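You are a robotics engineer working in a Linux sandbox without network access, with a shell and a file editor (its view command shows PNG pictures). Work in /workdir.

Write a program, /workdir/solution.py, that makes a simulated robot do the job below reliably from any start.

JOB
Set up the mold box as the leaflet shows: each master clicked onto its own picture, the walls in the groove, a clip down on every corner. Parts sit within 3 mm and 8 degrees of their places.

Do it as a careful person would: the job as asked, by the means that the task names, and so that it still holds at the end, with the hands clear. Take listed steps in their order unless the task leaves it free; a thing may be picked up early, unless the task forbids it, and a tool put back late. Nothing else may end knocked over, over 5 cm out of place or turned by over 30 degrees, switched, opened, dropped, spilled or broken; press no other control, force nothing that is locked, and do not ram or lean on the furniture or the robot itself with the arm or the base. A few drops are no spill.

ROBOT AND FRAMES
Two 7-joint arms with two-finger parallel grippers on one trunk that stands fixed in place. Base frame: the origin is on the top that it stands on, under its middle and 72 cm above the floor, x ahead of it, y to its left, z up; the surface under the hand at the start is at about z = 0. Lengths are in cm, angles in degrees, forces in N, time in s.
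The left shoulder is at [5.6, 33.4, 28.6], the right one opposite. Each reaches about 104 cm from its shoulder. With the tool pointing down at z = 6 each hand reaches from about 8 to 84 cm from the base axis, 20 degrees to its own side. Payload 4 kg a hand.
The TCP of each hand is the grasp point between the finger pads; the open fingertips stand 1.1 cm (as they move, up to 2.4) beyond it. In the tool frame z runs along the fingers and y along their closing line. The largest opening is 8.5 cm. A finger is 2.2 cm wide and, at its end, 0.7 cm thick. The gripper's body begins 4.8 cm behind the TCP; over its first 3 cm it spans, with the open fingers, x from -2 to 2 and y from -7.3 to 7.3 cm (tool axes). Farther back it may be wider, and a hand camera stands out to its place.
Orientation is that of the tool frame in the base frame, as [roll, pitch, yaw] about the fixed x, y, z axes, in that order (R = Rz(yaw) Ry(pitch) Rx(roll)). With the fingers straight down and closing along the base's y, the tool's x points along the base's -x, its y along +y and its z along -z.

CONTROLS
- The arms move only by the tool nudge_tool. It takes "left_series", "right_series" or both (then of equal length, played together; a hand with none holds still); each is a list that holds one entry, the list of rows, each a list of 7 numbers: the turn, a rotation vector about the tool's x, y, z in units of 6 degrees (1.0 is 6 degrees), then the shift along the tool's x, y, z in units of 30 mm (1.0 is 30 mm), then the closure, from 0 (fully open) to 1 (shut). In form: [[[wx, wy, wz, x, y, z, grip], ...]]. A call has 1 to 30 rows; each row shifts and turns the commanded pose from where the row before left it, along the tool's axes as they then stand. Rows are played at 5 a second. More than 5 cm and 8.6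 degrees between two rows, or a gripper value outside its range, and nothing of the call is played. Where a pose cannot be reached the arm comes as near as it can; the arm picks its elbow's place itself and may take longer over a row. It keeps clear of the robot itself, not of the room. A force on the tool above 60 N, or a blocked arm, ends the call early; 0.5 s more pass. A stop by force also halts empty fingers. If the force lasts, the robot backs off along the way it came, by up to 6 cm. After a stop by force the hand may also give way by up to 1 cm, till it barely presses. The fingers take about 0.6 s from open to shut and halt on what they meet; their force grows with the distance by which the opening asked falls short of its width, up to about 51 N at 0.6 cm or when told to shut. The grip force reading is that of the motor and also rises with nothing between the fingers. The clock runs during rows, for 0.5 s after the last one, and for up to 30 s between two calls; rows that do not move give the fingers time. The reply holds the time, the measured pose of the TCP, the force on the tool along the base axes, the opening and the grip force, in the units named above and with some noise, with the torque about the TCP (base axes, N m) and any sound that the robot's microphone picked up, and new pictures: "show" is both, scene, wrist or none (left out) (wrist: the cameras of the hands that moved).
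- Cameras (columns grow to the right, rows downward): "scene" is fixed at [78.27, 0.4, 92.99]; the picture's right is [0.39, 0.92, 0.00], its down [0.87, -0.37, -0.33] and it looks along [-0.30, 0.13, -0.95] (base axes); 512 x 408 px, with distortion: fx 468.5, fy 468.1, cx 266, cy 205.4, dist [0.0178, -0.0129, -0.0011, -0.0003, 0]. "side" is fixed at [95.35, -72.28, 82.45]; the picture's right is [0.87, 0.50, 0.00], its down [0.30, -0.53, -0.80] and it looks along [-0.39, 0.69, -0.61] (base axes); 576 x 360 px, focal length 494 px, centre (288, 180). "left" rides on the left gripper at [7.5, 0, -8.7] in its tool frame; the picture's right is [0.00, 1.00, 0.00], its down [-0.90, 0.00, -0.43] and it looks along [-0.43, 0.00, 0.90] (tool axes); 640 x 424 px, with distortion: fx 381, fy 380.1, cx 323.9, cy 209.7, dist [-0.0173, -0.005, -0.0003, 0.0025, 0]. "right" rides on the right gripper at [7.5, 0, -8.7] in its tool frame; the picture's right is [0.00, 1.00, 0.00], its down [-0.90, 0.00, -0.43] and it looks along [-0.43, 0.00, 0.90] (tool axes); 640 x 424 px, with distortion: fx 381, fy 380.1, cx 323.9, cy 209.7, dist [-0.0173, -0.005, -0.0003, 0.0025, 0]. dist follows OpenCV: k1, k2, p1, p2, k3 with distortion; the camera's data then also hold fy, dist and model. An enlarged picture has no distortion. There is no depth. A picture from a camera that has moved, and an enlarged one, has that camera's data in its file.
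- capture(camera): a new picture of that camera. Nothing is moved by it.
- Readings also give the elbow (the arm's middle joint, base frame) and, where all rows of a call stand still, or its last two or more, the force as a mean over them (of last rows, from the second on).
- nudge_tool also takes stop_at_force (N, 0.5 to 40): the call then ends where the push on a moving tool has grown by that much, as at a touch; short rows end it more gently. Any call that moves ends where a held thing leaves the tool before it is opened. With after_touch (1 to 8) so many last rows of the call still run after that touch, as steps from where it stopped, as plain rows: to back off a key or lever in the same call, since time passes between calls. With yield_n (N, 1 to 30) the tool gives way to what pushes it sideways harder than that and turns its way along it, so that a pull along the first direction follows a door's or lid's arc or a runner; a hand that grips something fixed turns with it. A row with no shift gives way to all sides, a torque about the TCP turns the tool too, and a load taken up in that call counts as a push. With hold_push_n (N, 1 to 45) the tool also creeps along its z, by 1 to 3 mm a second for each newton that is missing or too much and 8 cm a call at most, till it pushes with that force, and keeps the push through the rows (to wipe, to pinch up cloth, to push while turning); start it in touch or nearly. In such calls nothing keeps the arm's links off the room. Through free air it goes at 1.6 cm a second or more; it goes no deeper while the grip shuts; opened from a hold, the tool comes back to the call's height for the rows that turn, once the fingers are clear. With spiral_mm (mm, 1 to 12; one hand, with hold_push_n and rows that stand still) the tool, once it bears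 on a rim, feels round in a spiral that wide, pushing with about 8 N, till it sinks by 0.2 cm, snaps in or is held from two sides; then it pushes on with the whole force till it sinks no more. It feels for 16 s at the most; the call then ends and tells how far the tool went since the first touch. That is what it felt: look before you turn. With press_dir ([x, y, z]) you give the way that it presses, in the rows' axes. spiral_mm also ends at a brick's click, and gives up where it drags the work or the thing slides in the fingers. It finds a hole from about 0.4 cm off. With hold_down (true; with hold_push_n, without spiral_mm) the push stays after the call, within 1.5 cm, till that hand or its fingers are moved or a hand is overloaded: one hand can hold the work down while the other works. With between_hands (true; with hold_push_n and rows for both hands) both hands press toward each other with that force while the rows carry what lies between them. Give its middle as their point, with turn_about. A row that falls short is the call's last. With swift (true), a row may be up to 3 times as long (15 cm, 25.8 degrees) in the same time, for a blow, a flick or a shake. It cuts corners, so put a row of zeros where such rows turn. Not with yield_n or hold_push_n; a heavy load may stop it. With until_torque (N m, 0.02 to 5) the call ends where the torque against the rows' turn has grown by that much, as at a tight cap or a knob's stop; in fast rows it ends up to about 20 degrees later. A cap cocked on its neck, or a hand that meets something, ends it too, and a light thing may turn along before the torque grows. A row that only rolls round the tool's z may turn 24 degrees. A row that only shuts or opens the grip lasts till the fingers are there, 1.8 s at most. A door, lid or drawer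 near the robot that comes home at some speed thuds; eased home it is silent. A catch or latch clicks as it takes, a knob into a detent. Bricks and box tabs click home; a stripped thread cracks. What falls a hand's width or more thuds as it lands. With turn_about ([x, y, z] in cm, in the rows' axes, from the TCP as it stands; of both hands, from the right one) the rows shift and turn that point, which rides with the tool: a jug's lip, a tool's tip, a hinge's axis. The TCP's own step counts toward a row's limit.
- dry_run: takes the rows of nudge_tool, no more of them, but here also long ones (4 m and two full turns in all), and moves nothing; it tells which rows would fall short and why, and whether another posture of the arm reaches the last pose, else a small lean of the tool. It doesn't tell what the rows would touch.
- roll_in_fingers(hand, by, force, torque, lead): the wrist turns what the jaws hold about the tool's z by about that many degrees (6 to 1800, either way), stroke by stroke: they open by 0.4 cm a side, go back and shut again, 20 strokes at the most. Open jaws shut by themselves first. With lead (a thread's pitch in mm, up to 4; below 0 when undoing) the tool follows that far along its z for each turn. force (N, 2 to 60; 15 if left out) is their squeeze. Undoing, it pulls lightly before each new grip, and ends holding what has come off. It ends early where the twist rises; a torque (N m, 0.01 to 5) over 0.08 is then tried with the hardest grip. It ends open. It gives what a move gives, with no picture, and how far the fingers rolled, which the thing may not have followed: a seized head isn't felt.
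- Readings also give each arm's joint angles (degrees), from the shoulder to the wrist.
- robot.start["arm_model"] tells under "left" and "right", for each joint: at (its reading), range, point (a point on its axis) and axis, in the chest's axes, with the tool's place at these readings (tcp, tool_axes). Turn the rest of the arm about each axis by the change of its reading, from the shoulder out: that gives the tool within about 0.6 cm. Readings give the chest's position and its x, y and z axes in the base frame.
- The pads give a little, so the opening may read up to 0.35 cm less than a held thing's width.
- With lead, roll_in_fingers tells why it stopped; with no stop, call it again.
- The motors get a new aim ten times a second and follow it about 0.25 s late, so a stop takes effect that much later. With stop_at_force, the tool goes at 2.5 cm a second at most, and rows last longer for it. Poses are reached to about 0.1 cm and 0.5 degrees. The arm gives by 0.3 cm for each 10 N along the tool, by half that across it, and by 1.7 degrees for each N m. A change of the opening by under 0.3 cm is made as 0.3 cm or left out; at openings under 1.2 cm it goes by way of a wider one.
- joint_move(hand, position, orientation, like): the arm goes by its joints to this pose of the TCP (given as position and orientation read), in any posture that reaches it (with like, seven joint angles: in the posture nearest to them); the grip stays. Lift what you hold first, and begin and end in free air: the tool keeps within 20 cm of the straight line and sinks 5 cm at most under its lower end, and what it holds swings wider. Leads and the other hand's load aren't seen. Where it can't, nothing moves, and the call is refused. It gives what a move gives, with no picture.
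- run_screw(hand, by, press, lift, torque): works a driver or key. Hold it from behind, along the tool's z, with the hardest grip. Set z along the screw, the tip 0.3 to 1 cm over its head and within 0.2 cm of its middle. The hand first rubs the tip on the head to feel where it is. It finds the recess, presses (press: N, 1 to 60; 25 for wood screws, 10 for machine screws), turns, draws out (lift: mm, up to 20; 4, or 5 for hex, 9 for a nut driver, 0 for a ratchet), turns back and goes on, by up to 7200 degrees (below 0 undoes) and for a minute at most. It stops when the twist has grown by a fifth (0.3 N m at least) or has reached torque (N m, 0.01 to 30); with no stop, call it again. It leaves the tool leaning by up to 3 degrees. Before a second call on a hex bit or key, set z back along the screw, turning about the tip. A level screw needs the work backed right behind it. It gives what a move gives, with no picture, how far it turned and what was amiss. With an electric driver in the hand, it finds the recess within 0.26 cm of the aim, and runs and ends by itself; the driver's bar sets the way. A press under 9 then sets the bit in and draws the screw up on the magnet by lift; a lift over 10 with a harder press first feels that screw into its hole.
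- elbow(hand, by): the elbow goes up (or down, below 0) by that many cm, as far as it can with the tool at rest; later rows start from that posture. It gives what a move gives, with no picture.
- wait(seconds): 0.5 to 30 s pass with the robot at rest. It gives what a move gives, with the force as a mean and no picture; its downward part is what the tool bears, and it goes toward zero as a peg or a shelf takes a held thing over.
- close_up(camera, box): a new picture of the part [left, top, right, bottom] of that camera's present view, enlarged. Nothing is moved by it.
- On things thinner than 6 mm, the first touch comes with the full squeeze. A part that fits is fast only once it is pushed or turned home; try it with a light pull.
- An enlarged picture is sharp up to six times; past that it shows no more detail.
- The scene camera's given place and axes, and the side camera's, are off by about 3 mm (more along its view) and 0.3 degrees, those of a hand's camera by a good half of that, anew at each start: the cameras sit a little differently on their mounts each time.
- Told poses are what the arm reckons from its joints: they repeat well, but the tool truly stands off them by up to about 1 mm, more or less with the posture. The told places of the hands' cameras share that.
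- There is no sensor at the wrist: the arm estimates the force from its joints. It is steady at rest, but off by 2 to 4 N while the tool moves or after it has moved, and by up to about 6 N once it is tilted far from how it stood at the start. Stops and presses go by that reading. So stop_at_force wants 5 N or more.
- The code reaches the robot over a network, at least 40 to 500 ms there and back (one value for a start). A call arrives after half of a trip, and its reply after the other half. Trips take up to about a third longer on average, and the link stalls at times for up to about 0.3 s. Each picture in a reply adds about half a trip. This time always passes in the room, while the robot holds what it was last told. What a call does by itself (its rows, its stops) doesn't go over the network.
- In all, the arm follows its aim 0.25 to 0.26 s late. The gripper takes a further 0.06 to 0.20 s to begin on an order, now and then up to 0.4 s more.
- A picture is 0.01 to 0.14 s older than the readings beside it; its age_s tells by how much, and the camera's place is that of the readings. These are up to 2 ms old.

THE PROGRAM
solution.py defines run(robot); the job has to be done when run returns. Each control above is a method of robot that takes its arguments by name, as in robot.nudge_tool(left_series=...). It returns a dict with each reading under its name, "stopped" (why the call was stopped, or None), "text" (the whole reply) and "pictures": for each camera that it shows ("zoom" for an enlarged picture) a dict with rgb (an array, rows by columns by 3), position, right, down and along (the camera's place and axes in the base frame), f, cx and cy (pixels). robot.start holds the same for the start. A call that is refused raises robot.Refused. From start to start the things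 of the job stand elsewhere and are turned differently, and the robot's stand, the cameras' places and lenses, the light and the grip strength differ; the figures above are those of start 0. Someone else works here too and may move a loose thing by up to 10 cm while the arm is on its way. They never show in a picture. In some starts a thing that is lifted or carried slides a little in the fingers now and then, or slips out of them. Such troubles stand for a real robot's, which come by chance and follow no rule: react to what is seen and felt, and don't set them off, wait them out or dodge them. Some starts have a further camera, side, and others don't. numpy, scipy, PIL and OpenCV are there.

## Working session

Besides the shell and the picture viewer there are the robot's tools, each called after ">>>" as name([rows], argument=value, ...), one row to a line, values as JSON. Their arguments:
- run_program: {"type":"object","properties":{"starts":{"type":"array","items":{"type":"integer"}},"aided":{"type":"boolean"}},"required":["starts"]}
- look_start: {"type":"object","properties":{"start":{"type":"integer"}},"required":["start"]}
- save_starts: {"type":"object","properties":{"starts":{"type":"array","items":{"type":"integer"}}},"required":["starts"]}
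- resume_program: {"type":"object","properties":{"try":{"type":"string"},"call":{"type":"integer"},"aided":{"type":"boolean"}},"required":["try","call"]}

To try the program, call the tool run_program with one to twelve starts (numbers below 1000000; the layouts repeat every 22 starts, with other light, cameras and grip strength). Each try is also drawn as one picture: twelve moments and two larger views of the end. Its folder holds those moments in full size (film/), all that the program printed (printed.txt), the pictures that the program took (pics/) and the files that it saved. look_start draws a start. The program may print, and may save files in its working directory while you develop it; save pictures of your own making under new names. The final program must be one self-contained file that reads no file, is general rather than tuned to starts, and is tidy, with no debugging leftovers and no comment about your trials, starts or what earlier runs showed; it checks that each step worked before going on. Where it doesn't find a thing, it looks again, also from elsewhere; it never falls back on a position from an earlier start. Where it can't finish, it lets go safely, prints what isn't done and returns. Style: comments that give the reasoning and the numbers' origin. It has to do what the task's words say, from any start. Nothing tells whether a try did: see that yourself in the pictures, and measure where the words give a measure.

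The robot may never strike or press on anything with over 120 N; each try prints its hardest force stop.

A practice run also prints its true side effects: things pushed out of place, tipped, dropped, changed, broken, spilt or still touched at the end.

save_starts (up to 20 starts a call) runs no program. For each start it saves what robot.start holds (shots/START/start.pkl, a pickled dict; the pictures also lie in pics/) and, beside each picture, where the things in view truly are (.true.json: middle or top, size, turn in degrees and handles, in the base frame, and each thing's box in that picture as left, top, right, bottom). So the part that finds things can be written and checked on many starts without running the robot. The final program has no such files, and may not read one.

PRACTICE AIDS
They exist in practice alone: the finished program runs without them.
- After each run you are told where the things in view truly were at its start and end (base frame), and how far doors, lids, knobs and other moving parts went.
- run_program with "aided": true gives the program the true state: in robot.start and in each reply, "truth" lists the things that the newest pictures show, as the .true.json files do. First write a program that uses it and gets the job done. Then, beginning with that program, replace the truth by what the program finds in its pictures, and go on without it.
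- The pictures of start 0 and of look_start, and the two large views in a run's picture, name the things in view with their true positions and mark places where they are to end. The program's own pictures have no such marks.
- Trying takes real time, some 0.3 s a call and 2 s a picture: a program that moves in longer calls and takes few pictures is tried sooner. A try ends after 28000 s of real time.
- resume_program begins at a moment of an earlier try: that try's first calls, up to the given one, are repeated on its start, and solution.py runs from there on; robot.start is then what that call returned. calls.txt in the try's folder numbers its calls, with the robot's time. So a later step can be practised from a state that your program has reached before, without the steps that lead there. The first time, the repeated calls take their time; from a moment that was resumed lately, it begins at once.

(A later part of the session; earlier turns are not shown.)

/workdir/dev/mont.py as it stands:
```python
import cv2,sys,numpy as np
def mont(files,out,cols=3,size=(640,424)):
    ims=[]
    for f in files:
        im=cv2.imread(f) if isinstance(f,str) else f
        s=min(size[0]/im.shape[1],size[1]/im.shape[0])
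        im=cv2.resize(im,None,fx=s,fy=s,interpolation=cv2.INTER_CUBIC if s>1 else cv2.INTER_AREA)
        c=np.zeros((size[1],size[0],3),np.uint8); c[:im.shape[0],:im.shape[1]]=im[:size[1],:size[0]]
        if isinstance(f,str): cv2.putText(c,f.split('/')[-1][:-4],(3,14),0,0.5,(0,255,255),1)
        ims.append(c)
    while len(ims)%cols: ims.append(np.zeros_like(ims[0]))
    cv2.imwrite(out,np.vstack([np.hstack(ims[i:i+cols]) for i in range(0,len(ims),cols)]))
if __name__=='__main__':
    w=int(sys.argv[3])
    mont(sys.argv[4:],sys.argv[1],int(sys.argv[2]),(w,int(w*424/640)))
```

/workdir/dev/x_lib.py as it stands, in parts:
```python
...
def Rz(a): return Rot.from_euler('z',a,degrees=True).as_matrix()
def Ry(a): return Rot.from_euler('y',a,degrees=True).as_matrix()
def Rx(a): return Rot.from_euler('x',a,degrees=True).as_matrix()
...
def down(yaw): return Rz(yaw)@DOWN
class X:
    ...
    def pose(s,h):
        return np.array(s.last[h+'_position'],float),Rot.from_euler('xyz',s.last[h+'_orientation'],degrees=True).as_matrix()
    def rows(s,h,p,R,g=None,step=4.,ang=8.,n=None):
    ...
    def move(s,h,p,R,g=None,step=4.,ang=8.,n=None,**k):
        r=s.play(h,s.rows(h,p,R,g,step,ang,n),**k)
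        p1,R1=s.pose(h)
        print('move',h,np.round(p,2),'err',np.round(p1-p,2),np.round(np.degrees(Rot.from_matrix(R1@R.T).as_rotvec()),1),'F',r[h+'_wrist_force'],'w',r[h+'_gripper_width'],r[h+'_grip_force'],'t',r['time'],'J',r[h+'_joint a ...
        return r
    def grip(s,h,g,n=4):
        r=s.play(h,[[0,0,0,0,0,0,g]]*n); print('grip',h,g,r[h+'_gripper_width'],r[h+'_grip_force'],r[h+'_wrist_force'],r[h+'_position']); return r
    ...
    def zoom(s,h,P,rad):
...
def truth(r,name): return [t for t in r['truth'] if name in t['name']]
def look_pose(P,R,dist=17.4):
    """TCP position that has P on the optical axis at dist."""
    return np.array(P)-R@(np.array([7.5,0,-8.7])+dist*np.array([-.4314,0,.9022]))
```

View /workdir/view/a.png

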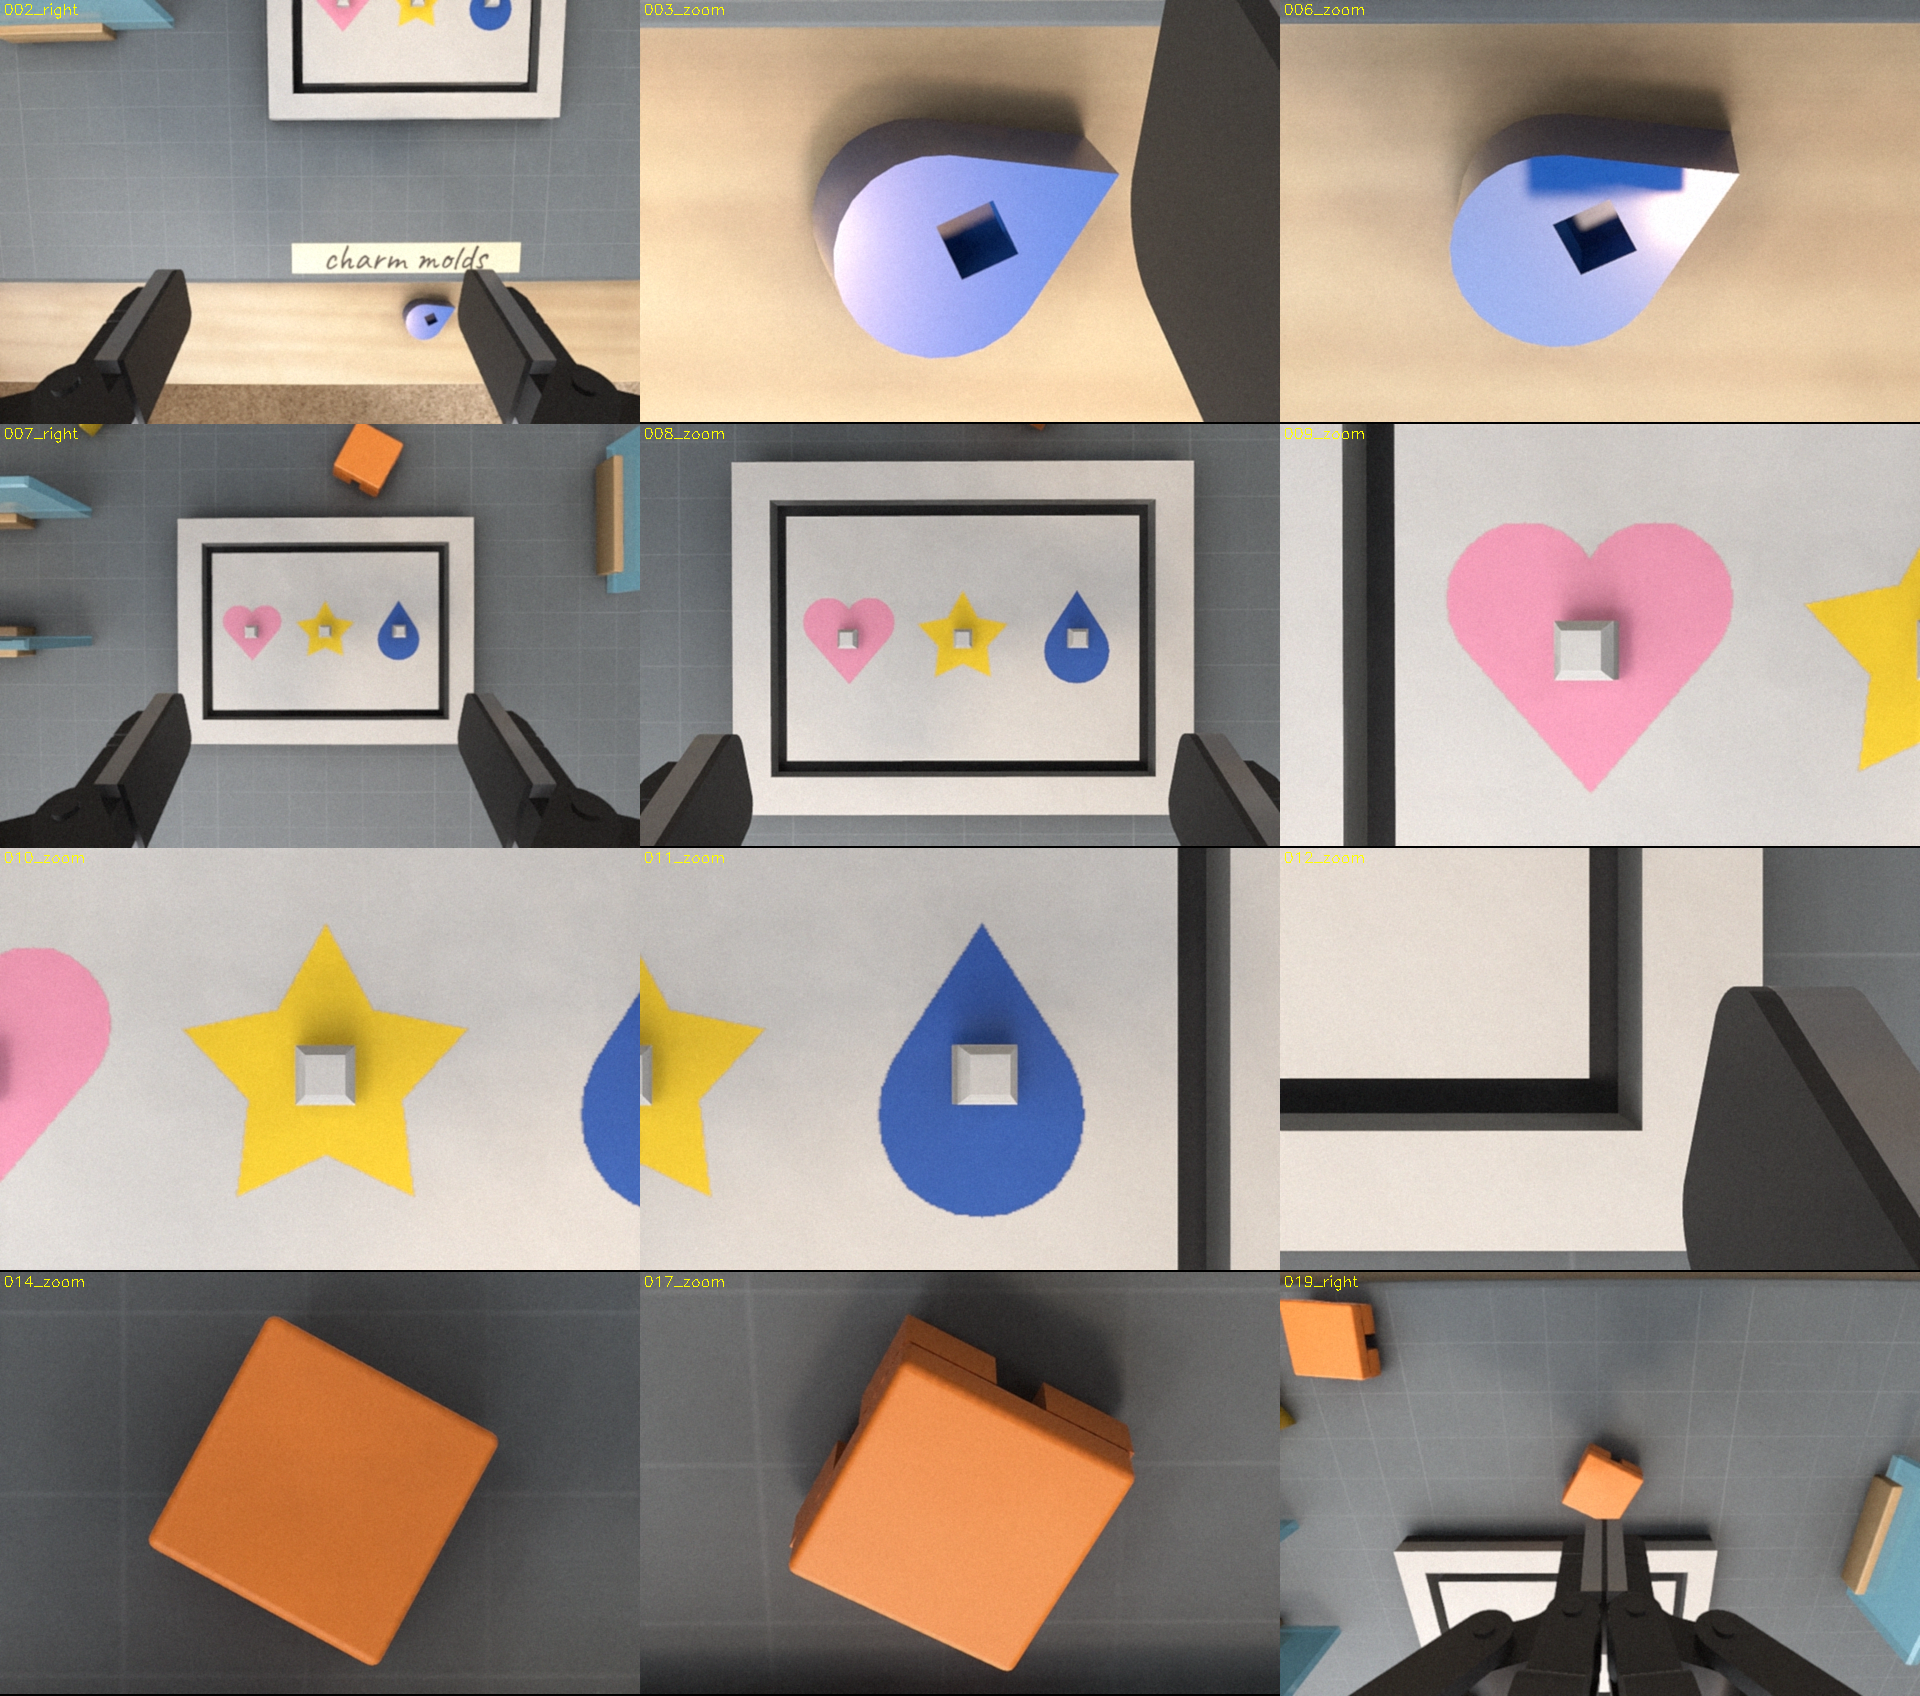

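```bash
cd /workdir; cat > dev/e2.py <<'E'
def cam_pose(P,along,up,dist):
    """tool pose whose camera looks along `along` at P, picture-up near `up`"""
    a=np.array(along,float); a/=np.linalg.norm(a); d=-np.array(up,float); d-=a*(d@a); d/=np.linalg.norm(d); r=np.cross(d,a)
    C=np.array([[0,1,0],[-.9022,0,-.4314],[-.4314,0,.9022]])
    R=np.array([r,d,a]).T@C
    return look_pose(P,R,dist),R
def run(robot):
    x=X(robot); s=robot.start
    h='right'
    c=truth(s,'clip')[0]; P=np.array(c['centre']); yaw=(c['yaw']+45)%90-45
    x.move('left',[45,30,30],down(0))
    R=down(yaw)
    x.move(h,P+[0,0,8],R,0.5); x.move(h,[P[0],P[1],1+2.4+0.2],R,0.5)
    x.move(h,[P[0],P[1],2.0],R,0.5,step=0.3,stop_at_force=6); p,_=x.pose(h); x.move(h,p+[0,0,0.4],R)
    x.grip(h,1.); x.zoom(h,P,2.5)
    x.move(h,[45,-5,25],down(0)); x.zoom(h,[45,-5,23.5],2.5)
    # horizontal, pointing at +y
    Rh=Rx(90)@down(0); x.move(h,[45,-5,25],Rh)
    Q=np.array([45,-3.5,25])
    for al,d in [([0,-1,0],19),([0.0,-1,-0.6],19),([0,0,-1],20)]:
        p,R=cam_pose(Q,al,[0,0,1] if al[2]>-1 else [0,-1,0],d)
        if al[2]==-1: p,R=cam_pose(Q,al,[0,1,0],d)
        print(robot.dry_run(left_series=[x.rows('left',p,R,n=20)])['text'])
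        r=x.move('left',p,R,show='wrist'); x.zoom('left',Q,2.2)
    x.move('left',[45,25,35],down(0))
    x.zoom('scene',Q+[0,-12,0],14); x.zoom('side',Q+[0,-12,0],14)
    x.move(h,[45,-5,25],Rh@Rz(90)); x.zoom('scene',Q+[0,-12,0],14); x.zoom('side',Q+[0,-12,0],14)
E
cat dev/x_lib.py dev/e2.py > solution.py; python3 - <<'E'
import json,os
for s in range(18):
    a=[json.load(open(f'/workdir/shots/{k}/pics/000_side.true.json'))['things'] for k in (s,s+22) if os.path.exists(f'/workdir/shots/{k}/pics/000_side.true.json')]
    print(s,[[(x['name'][:8],x['tilt'],x['yaw']) for x in t if x['tilt']] for t in a])
E
```

```text
0 [[], []]
1 [[('heart ma', 27, -79.0)], [('heart ma', 27, -79.0)]]
2 [[('drop mas', 180, -154.0)], [('drop mas', 180, -154.0)]]
3 [[], []]
4 [[('corner c', 90, -36.0)], [('corner c', 90, -36.0)]]
5 [[('corner c', 90, -74.0), ('heart ma', 30, -176.0)], [('corner c', 90, -74.0), ('heart ma', 30, -176.0)]]
6 [[('heart ma', 35, -1.0)], [('heart ma', 35, -1.0)]]
7 [[('corner c', 33, 72.0)], [('corner c', 33, 72.0)]]
8 [[], []]
9 [[], []]
10 [[('corner c', 90, 82.0), ('heart ma', 27, 112.0)], [('corner c', 90, 82.0), ('heart ma', 27, 112.0)]]
11 [[], []]
12 [[('corner c', 34, 145.0)], [('corner c', 34, 145.0)]]
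13 [[('corner c', 90, 76.0)], [('corner c', 90, 76.0)]]
14 [[('corner c', 90, -157.0)], [('corner c', 90, -157.0)]]
15 [[('heart ma', 31, -91.0)], [('heart ma', 31, -91.0)]]
16 [[], []]
17 [[('corner c', 56, -43.0), ('corner c', 90, -145.0)], [('corner c', 56, -43.0), ('corner c', 90, -145.0)]]
```

>>> run_program(starts=[2], aided=true)

```text
start 2: the program ran to its end; ended at 31 s after 25 calls; force stops 0; side effects: mb clip0 is still touched; picture: runs/006_start2/film.png
truly, at the start (base frame, cm): long wall middle [50.5, -19.0, 3.4], turned 90.0 degrees; long wall middle [43.5, -19.0, 3.4], turned 90.0 degrees; short wall middle [44.0, 15.5, 3.4], turned -180.0 degrees; short wall middle [44.0, 22.5, 3.4], turned -180.0 degrees; corner clip middle [41.1, 2.2, 1.8], turned -118.0 degrees; corner clip middle [68.0, 22.0, 0.8], turned 46.0 degrees; corner clip middle [35.0, -7.9, 1.8], turned 85.0 degrees; corner clip middle [63.2, 26.7, 1.8], turned 83.0 degrees; heart master middle [63.9, -26.4, 1.6], turned 72.0 degrees; star master middle [37.9, -12.5, 1.6], turned -101.0 degrees; drop master middle [67.2, 1.6, 0.6], turned -154.0 degrees; mold base plate middle [50.0, 0.0, 2.0], turned 90.0 degrees; mold box leaflet middle [19.5, 5.5, 13.3], turned 93.0 degrees; mold kit board middle [49.0, 0.0, 1.2], turned 90.0 degrees
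truly, at the end (base frame, cm): long wall middle [50.5, -19.0, 3.4], turned 90.0 degrees; long wall middle [43.5, -19.0, 3.4], turned 90.0 degrees; short wall middle [44.0, 15.5, 3.4], turned -180.0 degrees; short wall middle [44.0, 22.5, 3.4], turned -180.0 degrees; corner clip middle [45.0, -3.2, 25.0], turned -180.0 degrees; corner clip middle [68.0, 22.0, 0.8], turned 46.0 degrees; corner clip middle [35.0, -7.9, 1.8], turned 85.0 degrees; corner clip middle [63.2, 26.7, 1.8], turned 83.0 degrees; heart master middle [63.9, -26.4, 1.6], turned 72.0 degrees; star master middle [37.9, -12.5, 1.6], turned -101.0 degrees; drop master middle [67.2, 1.6, 0.6], turned -154.0 degrees; mold base plate middle [50.0, 0.0, 2.0], turned 90.0 degrees; mold kit board middle [49.0, 0.0, 1.2], turned 90.0 degrees; mold box leaflet middle [19.5, 5.5, 13.3], turned 93.0 degrees
move left [45 30 30] err [-0.02  0.01 -0.02] [-0.1 -0.   0.1] F [-1.0, 0.5, 0.7] w 8.52 0.1 t 1.5 J [-21.9, 15.1, -33.5, 93.1, 8.5, 74.3, 166.8] {}
move right [41.1  2.2  9.8] err [ 0.   -0.03 -0.1 ] [ 0.1  0.  -0.1] F [-0.2, 0.1, 0.5] w 4.24 0.1 t 3.9 J [20.5, 46.0, -41.4, 92.1, 35.1, 55.5, 78.2] {}
move right [41.1  2.2  3.6] err [-0.04  0.05  0.1 ] [ 0.1  0.  -0.1] F [0.7, -0.1, 0.6] w 4.24 0.0 t 4.9 J [22.7, 51.2, -37.5, 94.5, 39.3, 48.1, 75.0] {}
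STOPPED stopped in row 4 (right hand): the force on the tool changed by as much as was asked; the commanded pose now lies on the row's line, as far along as the tool got
move right [41.1  2.2  2. ] err [-0.01 -0.06  1.23] [-0.2 -0.2 -0.1] F [-0.2, -1.4, 1.7] w 4.24 0.1 t 6.3 J [23.2, 51.5, -36.8, 94.7, 39.8, 47.8, 74.5] {}
move right [41.09  2.14  3.63] err [0.07 0.05 0.01] [0.2 0.1 0.4] F [0.1, -1.3, -0.4] w 4.24 0.1 t 7.0 J [22.5, 51.3, -37.5, 94.5, 39.4, 48.1, 75.6] {}
grip right 1.0 2.6 42.1 [0.2, -1.0, 0.5] [41.13, 2.18, 3.59]
move right [45 -5 25] err [-0.08  0.03  0.1 ] [-0.3 -0.   0.1] F [-0.3, 0.1, -0.4] w 2.6 41.8 t 10.9 J [4.0, 36.8, -56.2, 82.0, 30.8, 77.7, 118.6] {}
move right [45 -5 25] err [ 0.09 -0.05 -0.05] [ 0.1 -0.1 -0.4] F [-2.3, -0.4, -1.4] w 2.6 42.1 t 14.0 J [-48.1, 103.3, -93.3, 116.0, 30.1, 24.4, 158.9] {}
every row is in reach
move left [45.    4.42 21.99] err [-0.01 -0.04 -0.02] [-0.1  0.1  0.1] F [2.9, -2.8, 2.0] w 8.52 0.1 t 18.1 J [-30.2, 88.3, -43.0, 107.5, -67.9, 70.9, 174.8] {}
every row is in reach
move left [45.    4.84 26.49] err [-0.02  0.03 -0.02] [ 0.5 -0.1  0.1] F [2.2, -2.0, 1.0] w 8.52 0.1 t 19.7 J [-32.4, 52.6, -42.2, 116.9, -71.8, 55.6, 154.6] {}
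left hand would fall short: row 6, 7, 8, 20 (row 6: joint 4, 7 at its end (1 is at the shoulder); short by 0.7 cm and 11.0 degrees; no clear posture reaches the last pose from here; it does with the tool turned by [-11.0, -10.0, -5.0] degrees about the base axes)
move left [45.   -6.51 33.92] err [ 0.09  8.71 -5.62] [  -0.3  -68.1 -120.9] F [3.1, -1.3, 1.4] w 8.52 0.0 t 22.0 J [-16.2, 35.2, -40.5, 144.9, -146.0, 60.0, 175.2] {}
move left [45 25 35] err [0.   0.06 0.03] [-0.   0.  -0.3] F [0.0, -0.9, 1.3] w 8.52 0.0 t 27.0 J [-23.3, 17.1, -47.4, 84.0, 12.6, 84.3, 156.2] {}
move right [45 -5 25] err [ 0.05 -0.04  0.04] [0.  0.  0.1] F [-2.0, -1.0, -0.7] w 2.6 41.7 t 30.3 J [-48.0, 91.7, -81.9, 115.7, -10.5, 22.9, 106.9] {}
```

```bash
cd /workdir; python3 dev/mont.py view/a.png 3 640 $(ls runs/006_start2/pics/*.png | grep -v 000_)
```

```text
(no output)
```

View /workdir/view/a.png

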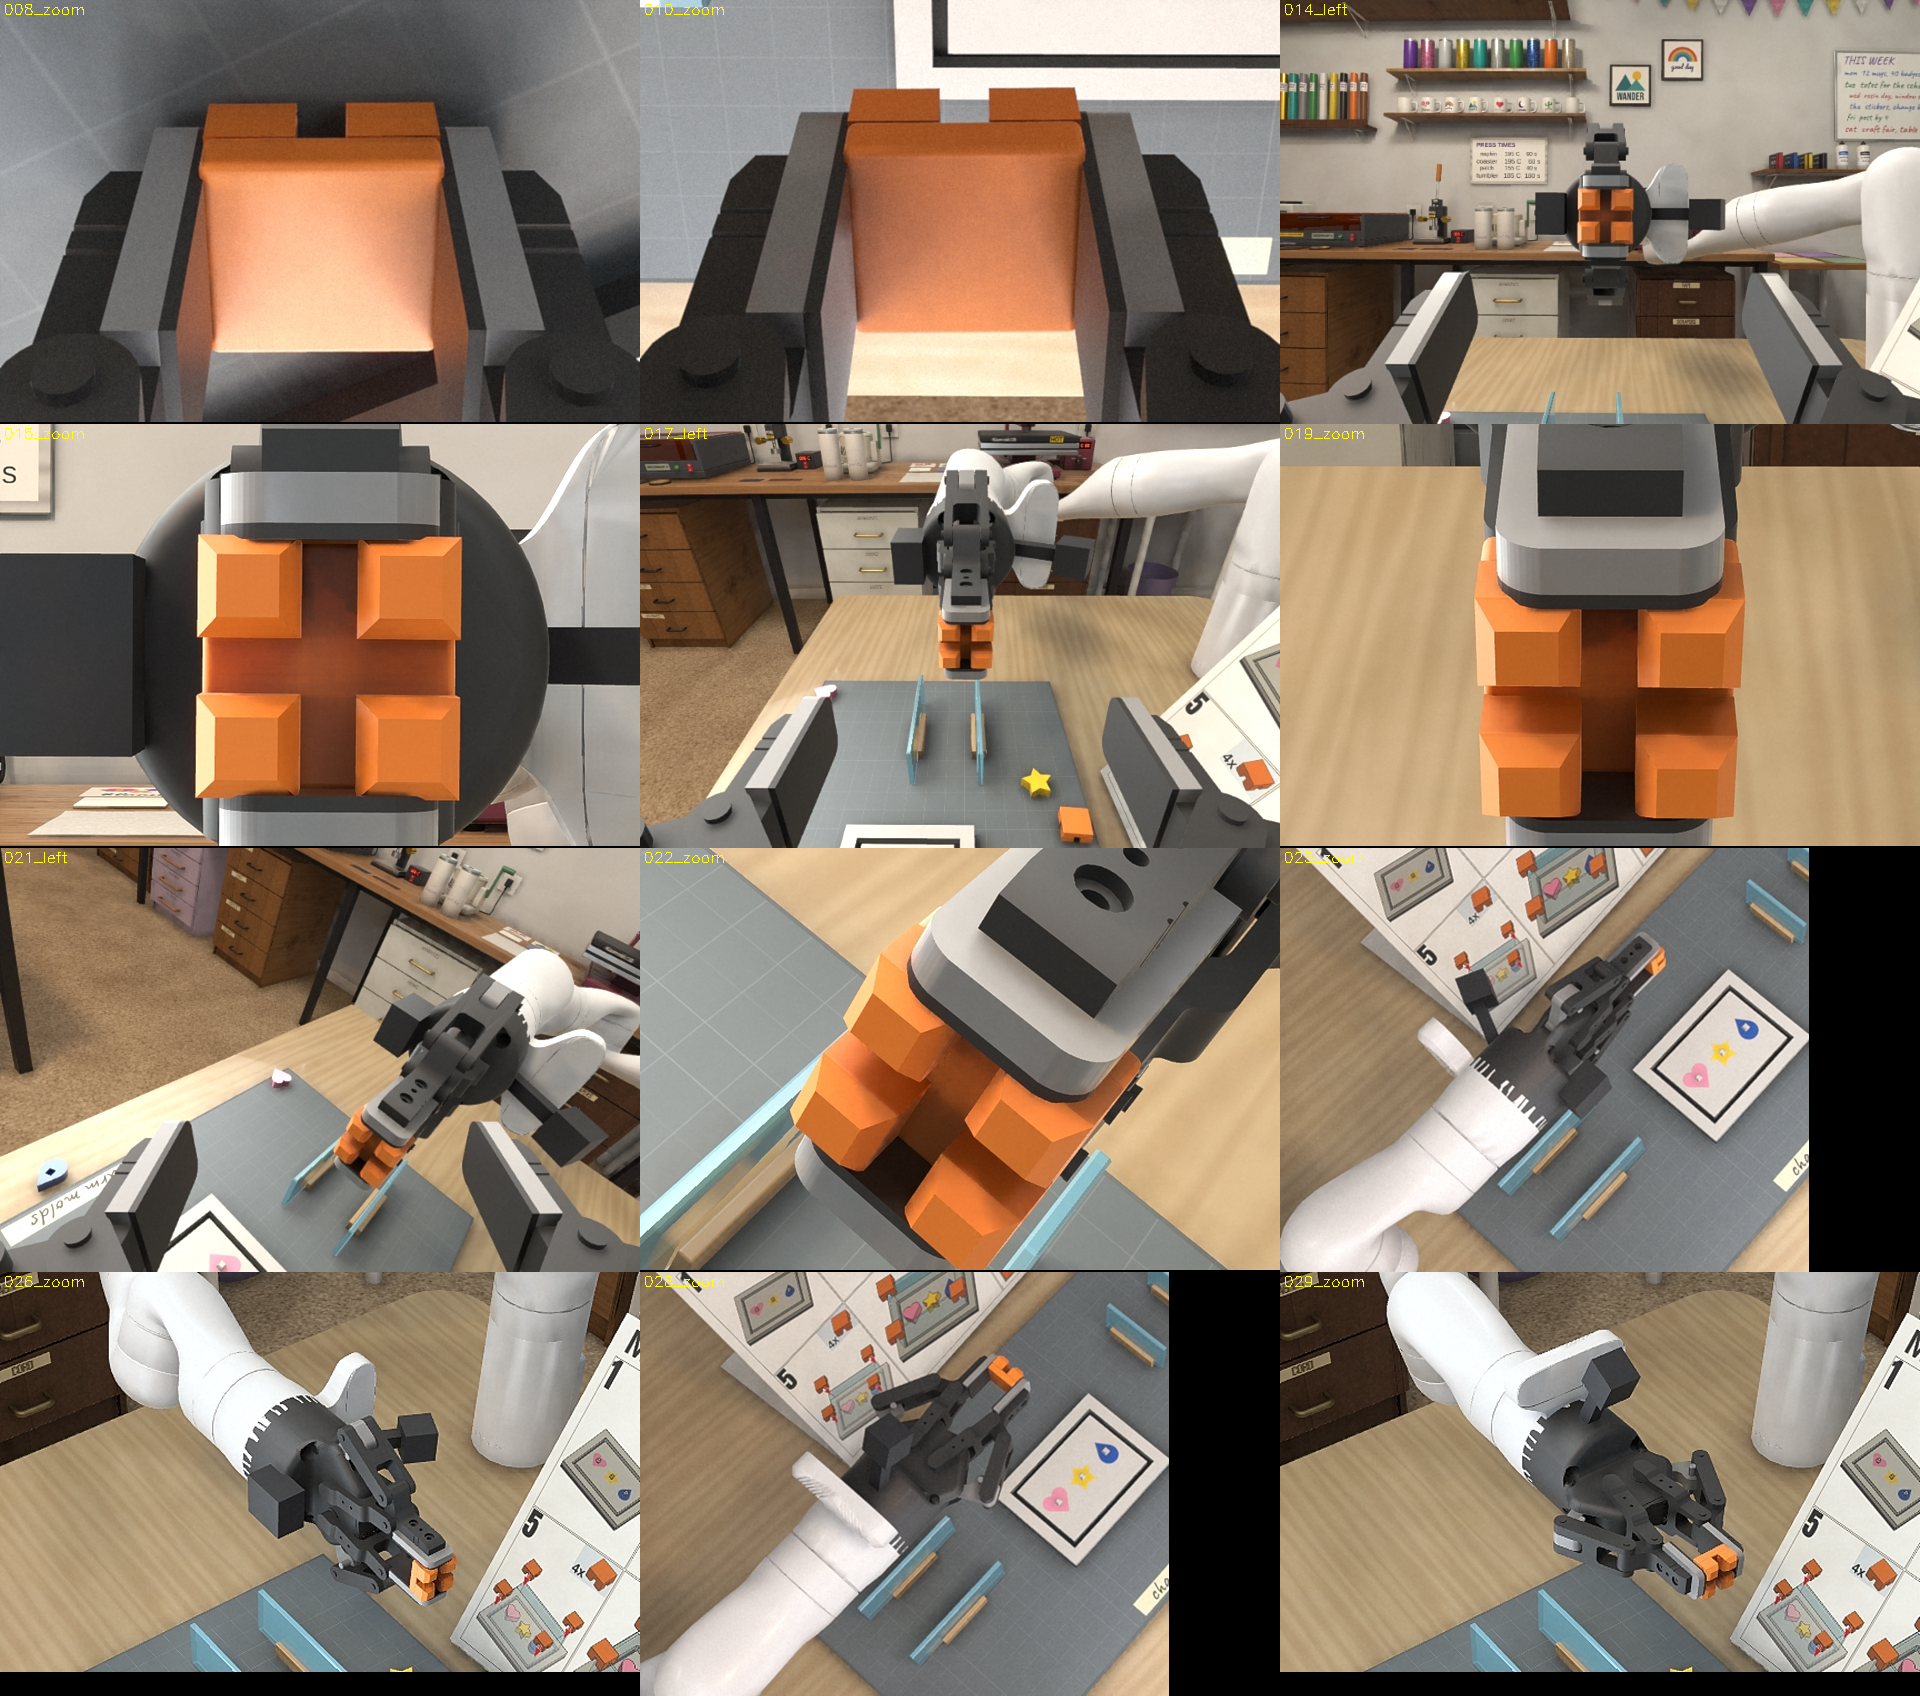

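```bash
cd /workdir; cat > dev/e3.py <<'E'
def run(robot):
    x=X(robot); s=robot.start
    h='right'
    x.move('left',[40,40,30],down(0))
    P=np.array([50,0,2.4])
    for yaw,tilt,d in [(0,25,18),(0,0,18),(-60,0,18),(-120,0,18),(-180,0,18),(-180,25,18),(-240,0,18),(-240,-15,20),(-90,-20,20)]:
        R=down(yaw)@Ry(tilt)
        x.move(h,look_pose(P,R,d+2),R); x.zoom(h,P,7.5)
        if tilt!=0: x.zoom(h,P,2.)
    for name in ('star','heart'):
        P=np.array(truth(s,name)[0]['centre'])
        for yaw,tilt,d in [(-90,25,18),(-90,0,17),(-180,0,17),(-180,-20,17)][:3 if name=='heart' else 4]:
            R=down(yaw)@Ry(tilt)
            x.move(h,x.pose(h)[0]+[0,0,3],x.pose(h)[1])
            x.move(h,look_pose(P,R,d+2),R); x.zoom(h,P,2.)
    x.move(h,[50,-19,15],down(-90))
    x.move(h,[50,-19,15],down(0))
    # fine positioning
    p,R=x.pose(h)
    for st in ([.02,0,0],[.02,0,0],[.02,0,0],[.05,0,0],[-.05,0,0],[-.05,0,0],[0,.02,0],[0,.02,0],[0,.05,0],[0,-.05,0],[0,0,.05],[0,0,-.05],[0,0,1],[0,0,-1],[0,0,0],[0,0,0]):
        r=robot.nudge_tool(right_series=[[[0,0,0,*(np.array(st)/3),0]]]); x.last=r
        q,R1=x.pose(h); print(st,np.round(R.T@(q-p),3),r['right_orientation'],r['right_wrist_force']); p=q
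    # wall
    x.move(h,[50.5,-19,10],down(-90),0.7); x.zoom(h,[50.5,-19,4],7)
    x.move(h,[50.5,-19,6.2],down(-90),0.7); x.grip(h,1.); x.zoom(h,[50.5,-19,4],7)
    x.move(h,[50.5,-19,10],down(-90),step=.5); robot.capture(camera=h)
    x.move(h,[50,-5,20],down(-90)); x.move(h,[50,-5,20],down(0))
    Q=np.array([50,-5,20-.4-4.8])
    for al,d in [([0,-1,-.3],22),([.5,-1,-.5],24)]:
        a=np.array(al,float); a/=np.linalg.norm(a); dd=-np.array([0,0,1.]); dd-=a*(dd@a); dd/=np.linalg.norm(dd); r=np.cross(dd,a)
        C=np.array([[0,1,0],[-.9022,0,-.4314],[-.4314,0,.9022]])
        R=np.array([r,dd,a]).T@C
        x.move('left',look_pose(Q,R,d),R,show='wrist'); x.zoom('left',Q+[6,0,0.5],1.7); 
    x.move('left',[40,40,30],down(0))
    x.move(h,[50,-5,20],down(-90))
    x.move('left',look_pose(Q+[0,6,0],R,d),R,show='wrist'); x.zoom('left',Q+[0,6,0.5],1.7); 
E
cat dev/x_lib.py dev/e3.py > solution.py; python3 - <<'E'
import pickle,numpy as np,cv2
from scipy.spatial.transform import Rotation as Rot
for s in range(8):
    d=pickle.load(open(f'/workdir/shots/{s}/start.pkl','rb'))
    for h in('left','right'):
        p=np.array(d[h+'_position']);R=Rot.from_euler('xyz',d[h+'_orientation'],degrees=True).as_matrix(); c=d['pictures'][h]
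        print(s,h,np.round(R.T@(c['position']-p),2),np.round(R.T@c['along'],4),np.round(R.T@c['right'],4),c['f'],c['fy'],c['cx'],c['cy'],c['dist'])
E
```

```text
0 left [ 7.6  -0.06 -8.67] [-0.4298 -0.0011  0.903 ] [-1.3e-03  1.0e+00  7.0e-04] 381.0 380.1 323.9 209.7 [-0.0173 -0.005  -0.0003  0.0025  0.    ]
0 right [ 7.44  0.1  -8.77] [-0.4311 -0.0017  0.9023] [-0.0013  1.      0.0013] 381.0 380.1 323.9 209.7 [-0.0173 -0.005  -0.0003  0.0025  0.    ]
1 left [ 7.6  -0.04 -8.69] [-4.315e-01 -2.000e-04  9.022e-01] [3.e-04 1.e+00 3.e-04] 381.0 380.1 323.9 209.7 [-0.0173 -0.005  -0.0003  0.0025  0.    ]
1 right [ 7.38  0.05 -8.78] [-0.4305 -0.0011  0.9026] [-4.e-04  1.e+00  1.e-03] 381.0 380.1 323.9 209.7 [-0.0173 -0.005  -0.0003  0.0025  0.    ]
2 left [ 7.59 -0.08 -8.68] [-0.4303 -0.0016  0.9027] [-1.0e-04  1.0e+00  1.7e-03] 381.0 380.1 323.9 209.7 [-0.0173 -0.005  -0.0003  0.0025  0.    ]
2 right [ 7.46  0.08 -8.76] [-0.4301 -0.0021  0.9028] [-0.      1.      0.0022] 381.0 380.1 323.9 209.7 [-0.0173 -0.005  -0.0003  0.0025  0.    ]
3 left [ 7.4 -0.  -8.7] [-0.4303  0.0011  0.9026] [-0.      1.     -0.0011] 381.0 380.1 323.9 209.7 [-0.0173 -0.005  -0.0003  0.0025  0.    ]
3 right [ 7.62 -0.02 -8.77] [-0.4296  0.0015  0.903 ] [ 6.0e-04  1.0e+00 -1.3e-03] 381.0 380.1 323.9 209.7 [-0.0173 -0.005  -0.0003  0.0025  0.    ]
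4 left [ 7.47 -0.11 -8.7 ] [-0.4323  0.      0.9018] [-3.e-04  1.e+00 -2.e-04] 381.0 380.1 323.9 209.7 [-0.0173 -0.005  -0.0003  0.0025  0.    ]
4 right [ 7.54  0.12 -8.78] [-4.312e-01  4.000e-04  9.023e-01] [ 6.e-04  1.e+00 -3.e-04] 381.0 380.1 323.9 209.7 [-0.0173 -0.005  -0.0003  0.0025  0.    ]
5 left [ 7.52 -0.09 -8.68] [-0.43   -0.001   0.9028] [-1.8e-03  1.0e+00  1.0e-04] 381.0 380.1 323.9 209.7 [-0.0173 -0.005  -0.0003  0.0025  0.    ]
5 right [ 7.49  0.12 -8.77] [-0.4303 -0.0012  0.9028] [-1.2e-03  1.0e+00  8.0e-04] 381.0 380.1 323.9 209.7 [-0.0173 -0.005  -0.0003  0.0025  0.    ]
6 left [ 7.43 -0.   -8.68] [-0.4299  0.001   0.9028] [ 9.e-04  1.e+00 -8.e-04] 381.0 380.1 323.9 209.7 [-0.0173 -0.005  -0.0003  0.0025  0.    ]
6 right [ 7.65  0.01 -8.79] [-0.4299  0.0025  0.9029] [ 0.0022  1.     -0.0016] 381.0 380.1 323.9 209.7 [-0.0173 -0.005  -0.0003  0.0025  0.    ]
7 left [ 7.55  0.07 -8.68] [-4.305e-01  4.000e-04  9.026e-01] [-2.e-04  1.e+00 -5.e-04] 381.0 380.1 323.9 209.7 [-0.0173 -0.005  -0.0003  0.0025  0.    ]
7 right [ 7.52 -0.1  -8.8 ] [-0.4299  0.      0.9028] [-4.e-04  1.e+00 -2.e-04] 381.0 380.1 323.9 209.7 [-0.0173 -0.005  -0.0003  0.0025  0.    ]
```

>>> run_program(starts=[2], aided=true)

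```text
start 2: the program ran to its end; ended at 99 s after 79 calls; force stops 0; side effects: mb wall0 is still touched; picture: runs/007_start2/film.png
truly, at the start (base frame, cm): long wall middle [50.5, -19.0, 3.4], turned 90.0 degrees; long wall middle [43.5, -19.0, 3.4], turned 90.0 degrees; short wall middle [44.0, 15.5, 3.4], turned -180.0 degrees; short wall middle [44.0, 22.5, 3.4], turned -180.0 degrees; corner clip middle [41.1, 2.2, 1.8], turned -118.0 degrees; corner clip middle [68.0, 22.0, 0.8], turned 46.0 degrees; corner clip middle [35.0, -7.9, 1.8], turned 85.0 degrees; corner clip middle [63.2, 26.7, 1.8], turned 83.0 degrees; heart master middle [63.9, -26.4, 1.6], turned 72.0 degrees; star master middle [37.9, -12.5, 1.6], turned -101.0 degrees; drop master middle [67.2, 1.6, 0.6], turned -154.0 degrees; mold base plate middle [50.0, 0.0, 2.0], turned 90.0 degrees; mold box leaflet middle [19.5, 5.5, 13.3], turned 93.0 degrees; mold kit board middle [49.0, 0.0, 1.2], turned 90.0 degrees
truly, at the end (base frame, cm): long wall middle [50.1, -4.9, 17.2], turned 90.0 degrees; long wall middle [43.5, -19.0, 3.4], turned 90.0 degrees; short wall middle [44.0, 15.5, 3.4], turned -180.0 degrees; short wall middle [44.0, 22.5, 3.4], turned -180.0 degrees; corner clip middle [41.1, 2.2, 1.8], turned -118.0 degrees; corner clip middle [68.0, 22.0, 0.8], turned 46.0 degrees; corner clip middle [35.0, -7.9, 1.8], turned 85.0 degrees; corner clip middle [63.2, 26.7, 1.8], turned 83.0 degrees; heart master middle [63.9, -26.4, 1.6], turned 72.0 degrees; star master middle [37.9, -12.5, 1.6], turned -101.0 degrees; drop master middle [67.2, 1.6, 0.6], turned -154.0 degrees; mold base plate middle [50.0, 0.0, 2.0], turned 90.0 degrees; mold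 kit board middle [49.0, 0.0, 1.2], turned 90.0 degrees; mold box leaflet middle [19.5, 5.5, 13.3], turned 93.0 degrees
 -0.1, -180.0] [1.8, 0.0, -0.4]
[-0.05, 0, 0] [-0.05 -0.09 -0.01] [180.0, 0.0, -180.0] [0.9, 0.1, 0.7]
[-0.05, 0, 0] [-0.07  0.07  0.  ] [-179.9, -0.1, -180.0] [0.6, -1.0, 0.3]
[0, 0.02, 0] [ 0.02 -0.03 -0.01] [180.0, 0.0, -180.0] [0.3, -1.1, 0.5]
[0, 0.02, 0] [0. 0. 0.] [180.0, 0.0, -180.0] [0.3, -1.1, 0.6]
[0, 0.05, 0] [-0.01  0.14  0.01] [-179.9, 0.0, -180.0] [0.8, -0.2, 0.1]
[0, -0.05, 0] [ 0.02 -0.15 -0.  ] [180.0, 0.0, -180.0] [0.4, -1.3, -0.2]
[0, 0, 0.05] [-0.01  0.   -0.01] [180.0, 0.0, -180.0] [0.4, -1.4, -0.1]
[0, 0, -0.05] [ 0.01 -0.    0.01] [180.0, 0.0, -180.0] [0.4, -1.3, -0.1]
[0, 0, 1] [-0.09  0.05  0.92] [180.0, 0.0, -180.0] [0.5, -0.4, 0.0]
[0, 0, -1] [ 0.03  0.03 -1.05] [180.0, 0.0, -180.0] [0.7, -0.2, 0.0]
[0, 0, 0] [ 0.01 -0.01  0.04] [180.0, -0.1, -180.0] [0.7, -0.2, 0.0]
[0, 0, 0] [-0.    0.   -0.01] [180.0, 0.0, -180.0] [0.7, -0.3, 0.1]
move right [ 50.5 -19.   10. ] err [ 0.02  0.06 -0.01] [ 0.   0.3 -0.2] F [1.2, -0.1, 0.7] w 2.6 0.0 t 69.7 J [1.1, 38.3, -25.0, 98.3, 20.3, 48.2, 54.6] {}
move right [ 50.5 -19.    6.2] err [ 0.01 -0.05  0.07] [ 0.  -0.4  0.4] F [-0.3, -0.9, -0.1] w 2.6 0.1 t 70.6 J [2.4, 41.4, -23.0, 100.9, 22.9, 41.9, 53.0] {}
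grip right 1.0 0.48 38.7 [-1.1, -0.7, -0.3] [50.49, -19.06, 6.24]
move right [ 50.5 -19.   10. ] err [-0.01 -0.01 -0.05] [ 0.1  0.2 -0.1] F [-1.6, -1.2, -0.6] w 0.48 38.9 t 74.7 J [1.0, 38.2, -25.0, 98.5, 20.4, 48.0, 54.8] {}
move right [50 -5 20] err [-0.02  0.06 -0.02] [-0.1  0.2 -0.1] F [0.0, -1.3, -0.5] w 0.48 39.5 t 76.4 J [17.1, 36.8, -26.8, 78.9, 16.9, 68.4, 44.3] {}
move right [50 -5 20] err [-0.02  0.02  0.02] [-0.2 -0.3 -0. ] F [0.4, 0.2, 0.5] w 0.48 38.6 t 79.4 J [6.8, 42.4, -48.4, 78.9, 32.3, 72.7, 122.9] {}
move left [50.    6.32 15.05] err [0.   0.02 0.05] [ 0.2  0.  -0.3] F [2.9, -2.0, 1.3] w 8.52 0.1 t 83.9 J [-41.3, 95.3, -59.2, 98.8, -38.8, 46.9, 145.4] {}
move left [44.18  6.65 17.32] err [ 0.2   0.32 -0.  ] [ 0.3 -0.5  0.6] F [3.9, -1.8, -0.3] w 8.52 0.0 t 86.4 J [-57.6, 124.3, -81.1, 138.4, -18.6, -23.6, 142.0] {}
move left [40 40 30] err [ 0.12 -0.21 -0.2 ] [-0.2  0.6 -0.5] F [0.2, -3.2, 2.1] w 8.52 0.0 t 90.8 J [-69.4, 27.1, -84.2, 99.1, 27.1, 79.8, 160.9] {}
move right [50 -5 20] err [ 0.05 -0.02 -0.01] [-0.  -0.1 -0.1] F [-0.2, 0.3, -0.1] w 0.48 38.8 t 93.8 J [17.4, 36.5, -26.0, 79.3, 16.4, 67.9, 44.8] {}
move left [44.18 12.65 17.32] err [-0.02 -0.03 -0.05] [-0.1 -0.2 -0.3] F [4.5, -1.8, -0.3] w 8.52 0.0 t 98.8 J [-68.8, 114.9, -74.7, 136.3, -22.3, -8.2, 140.8] {}
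```

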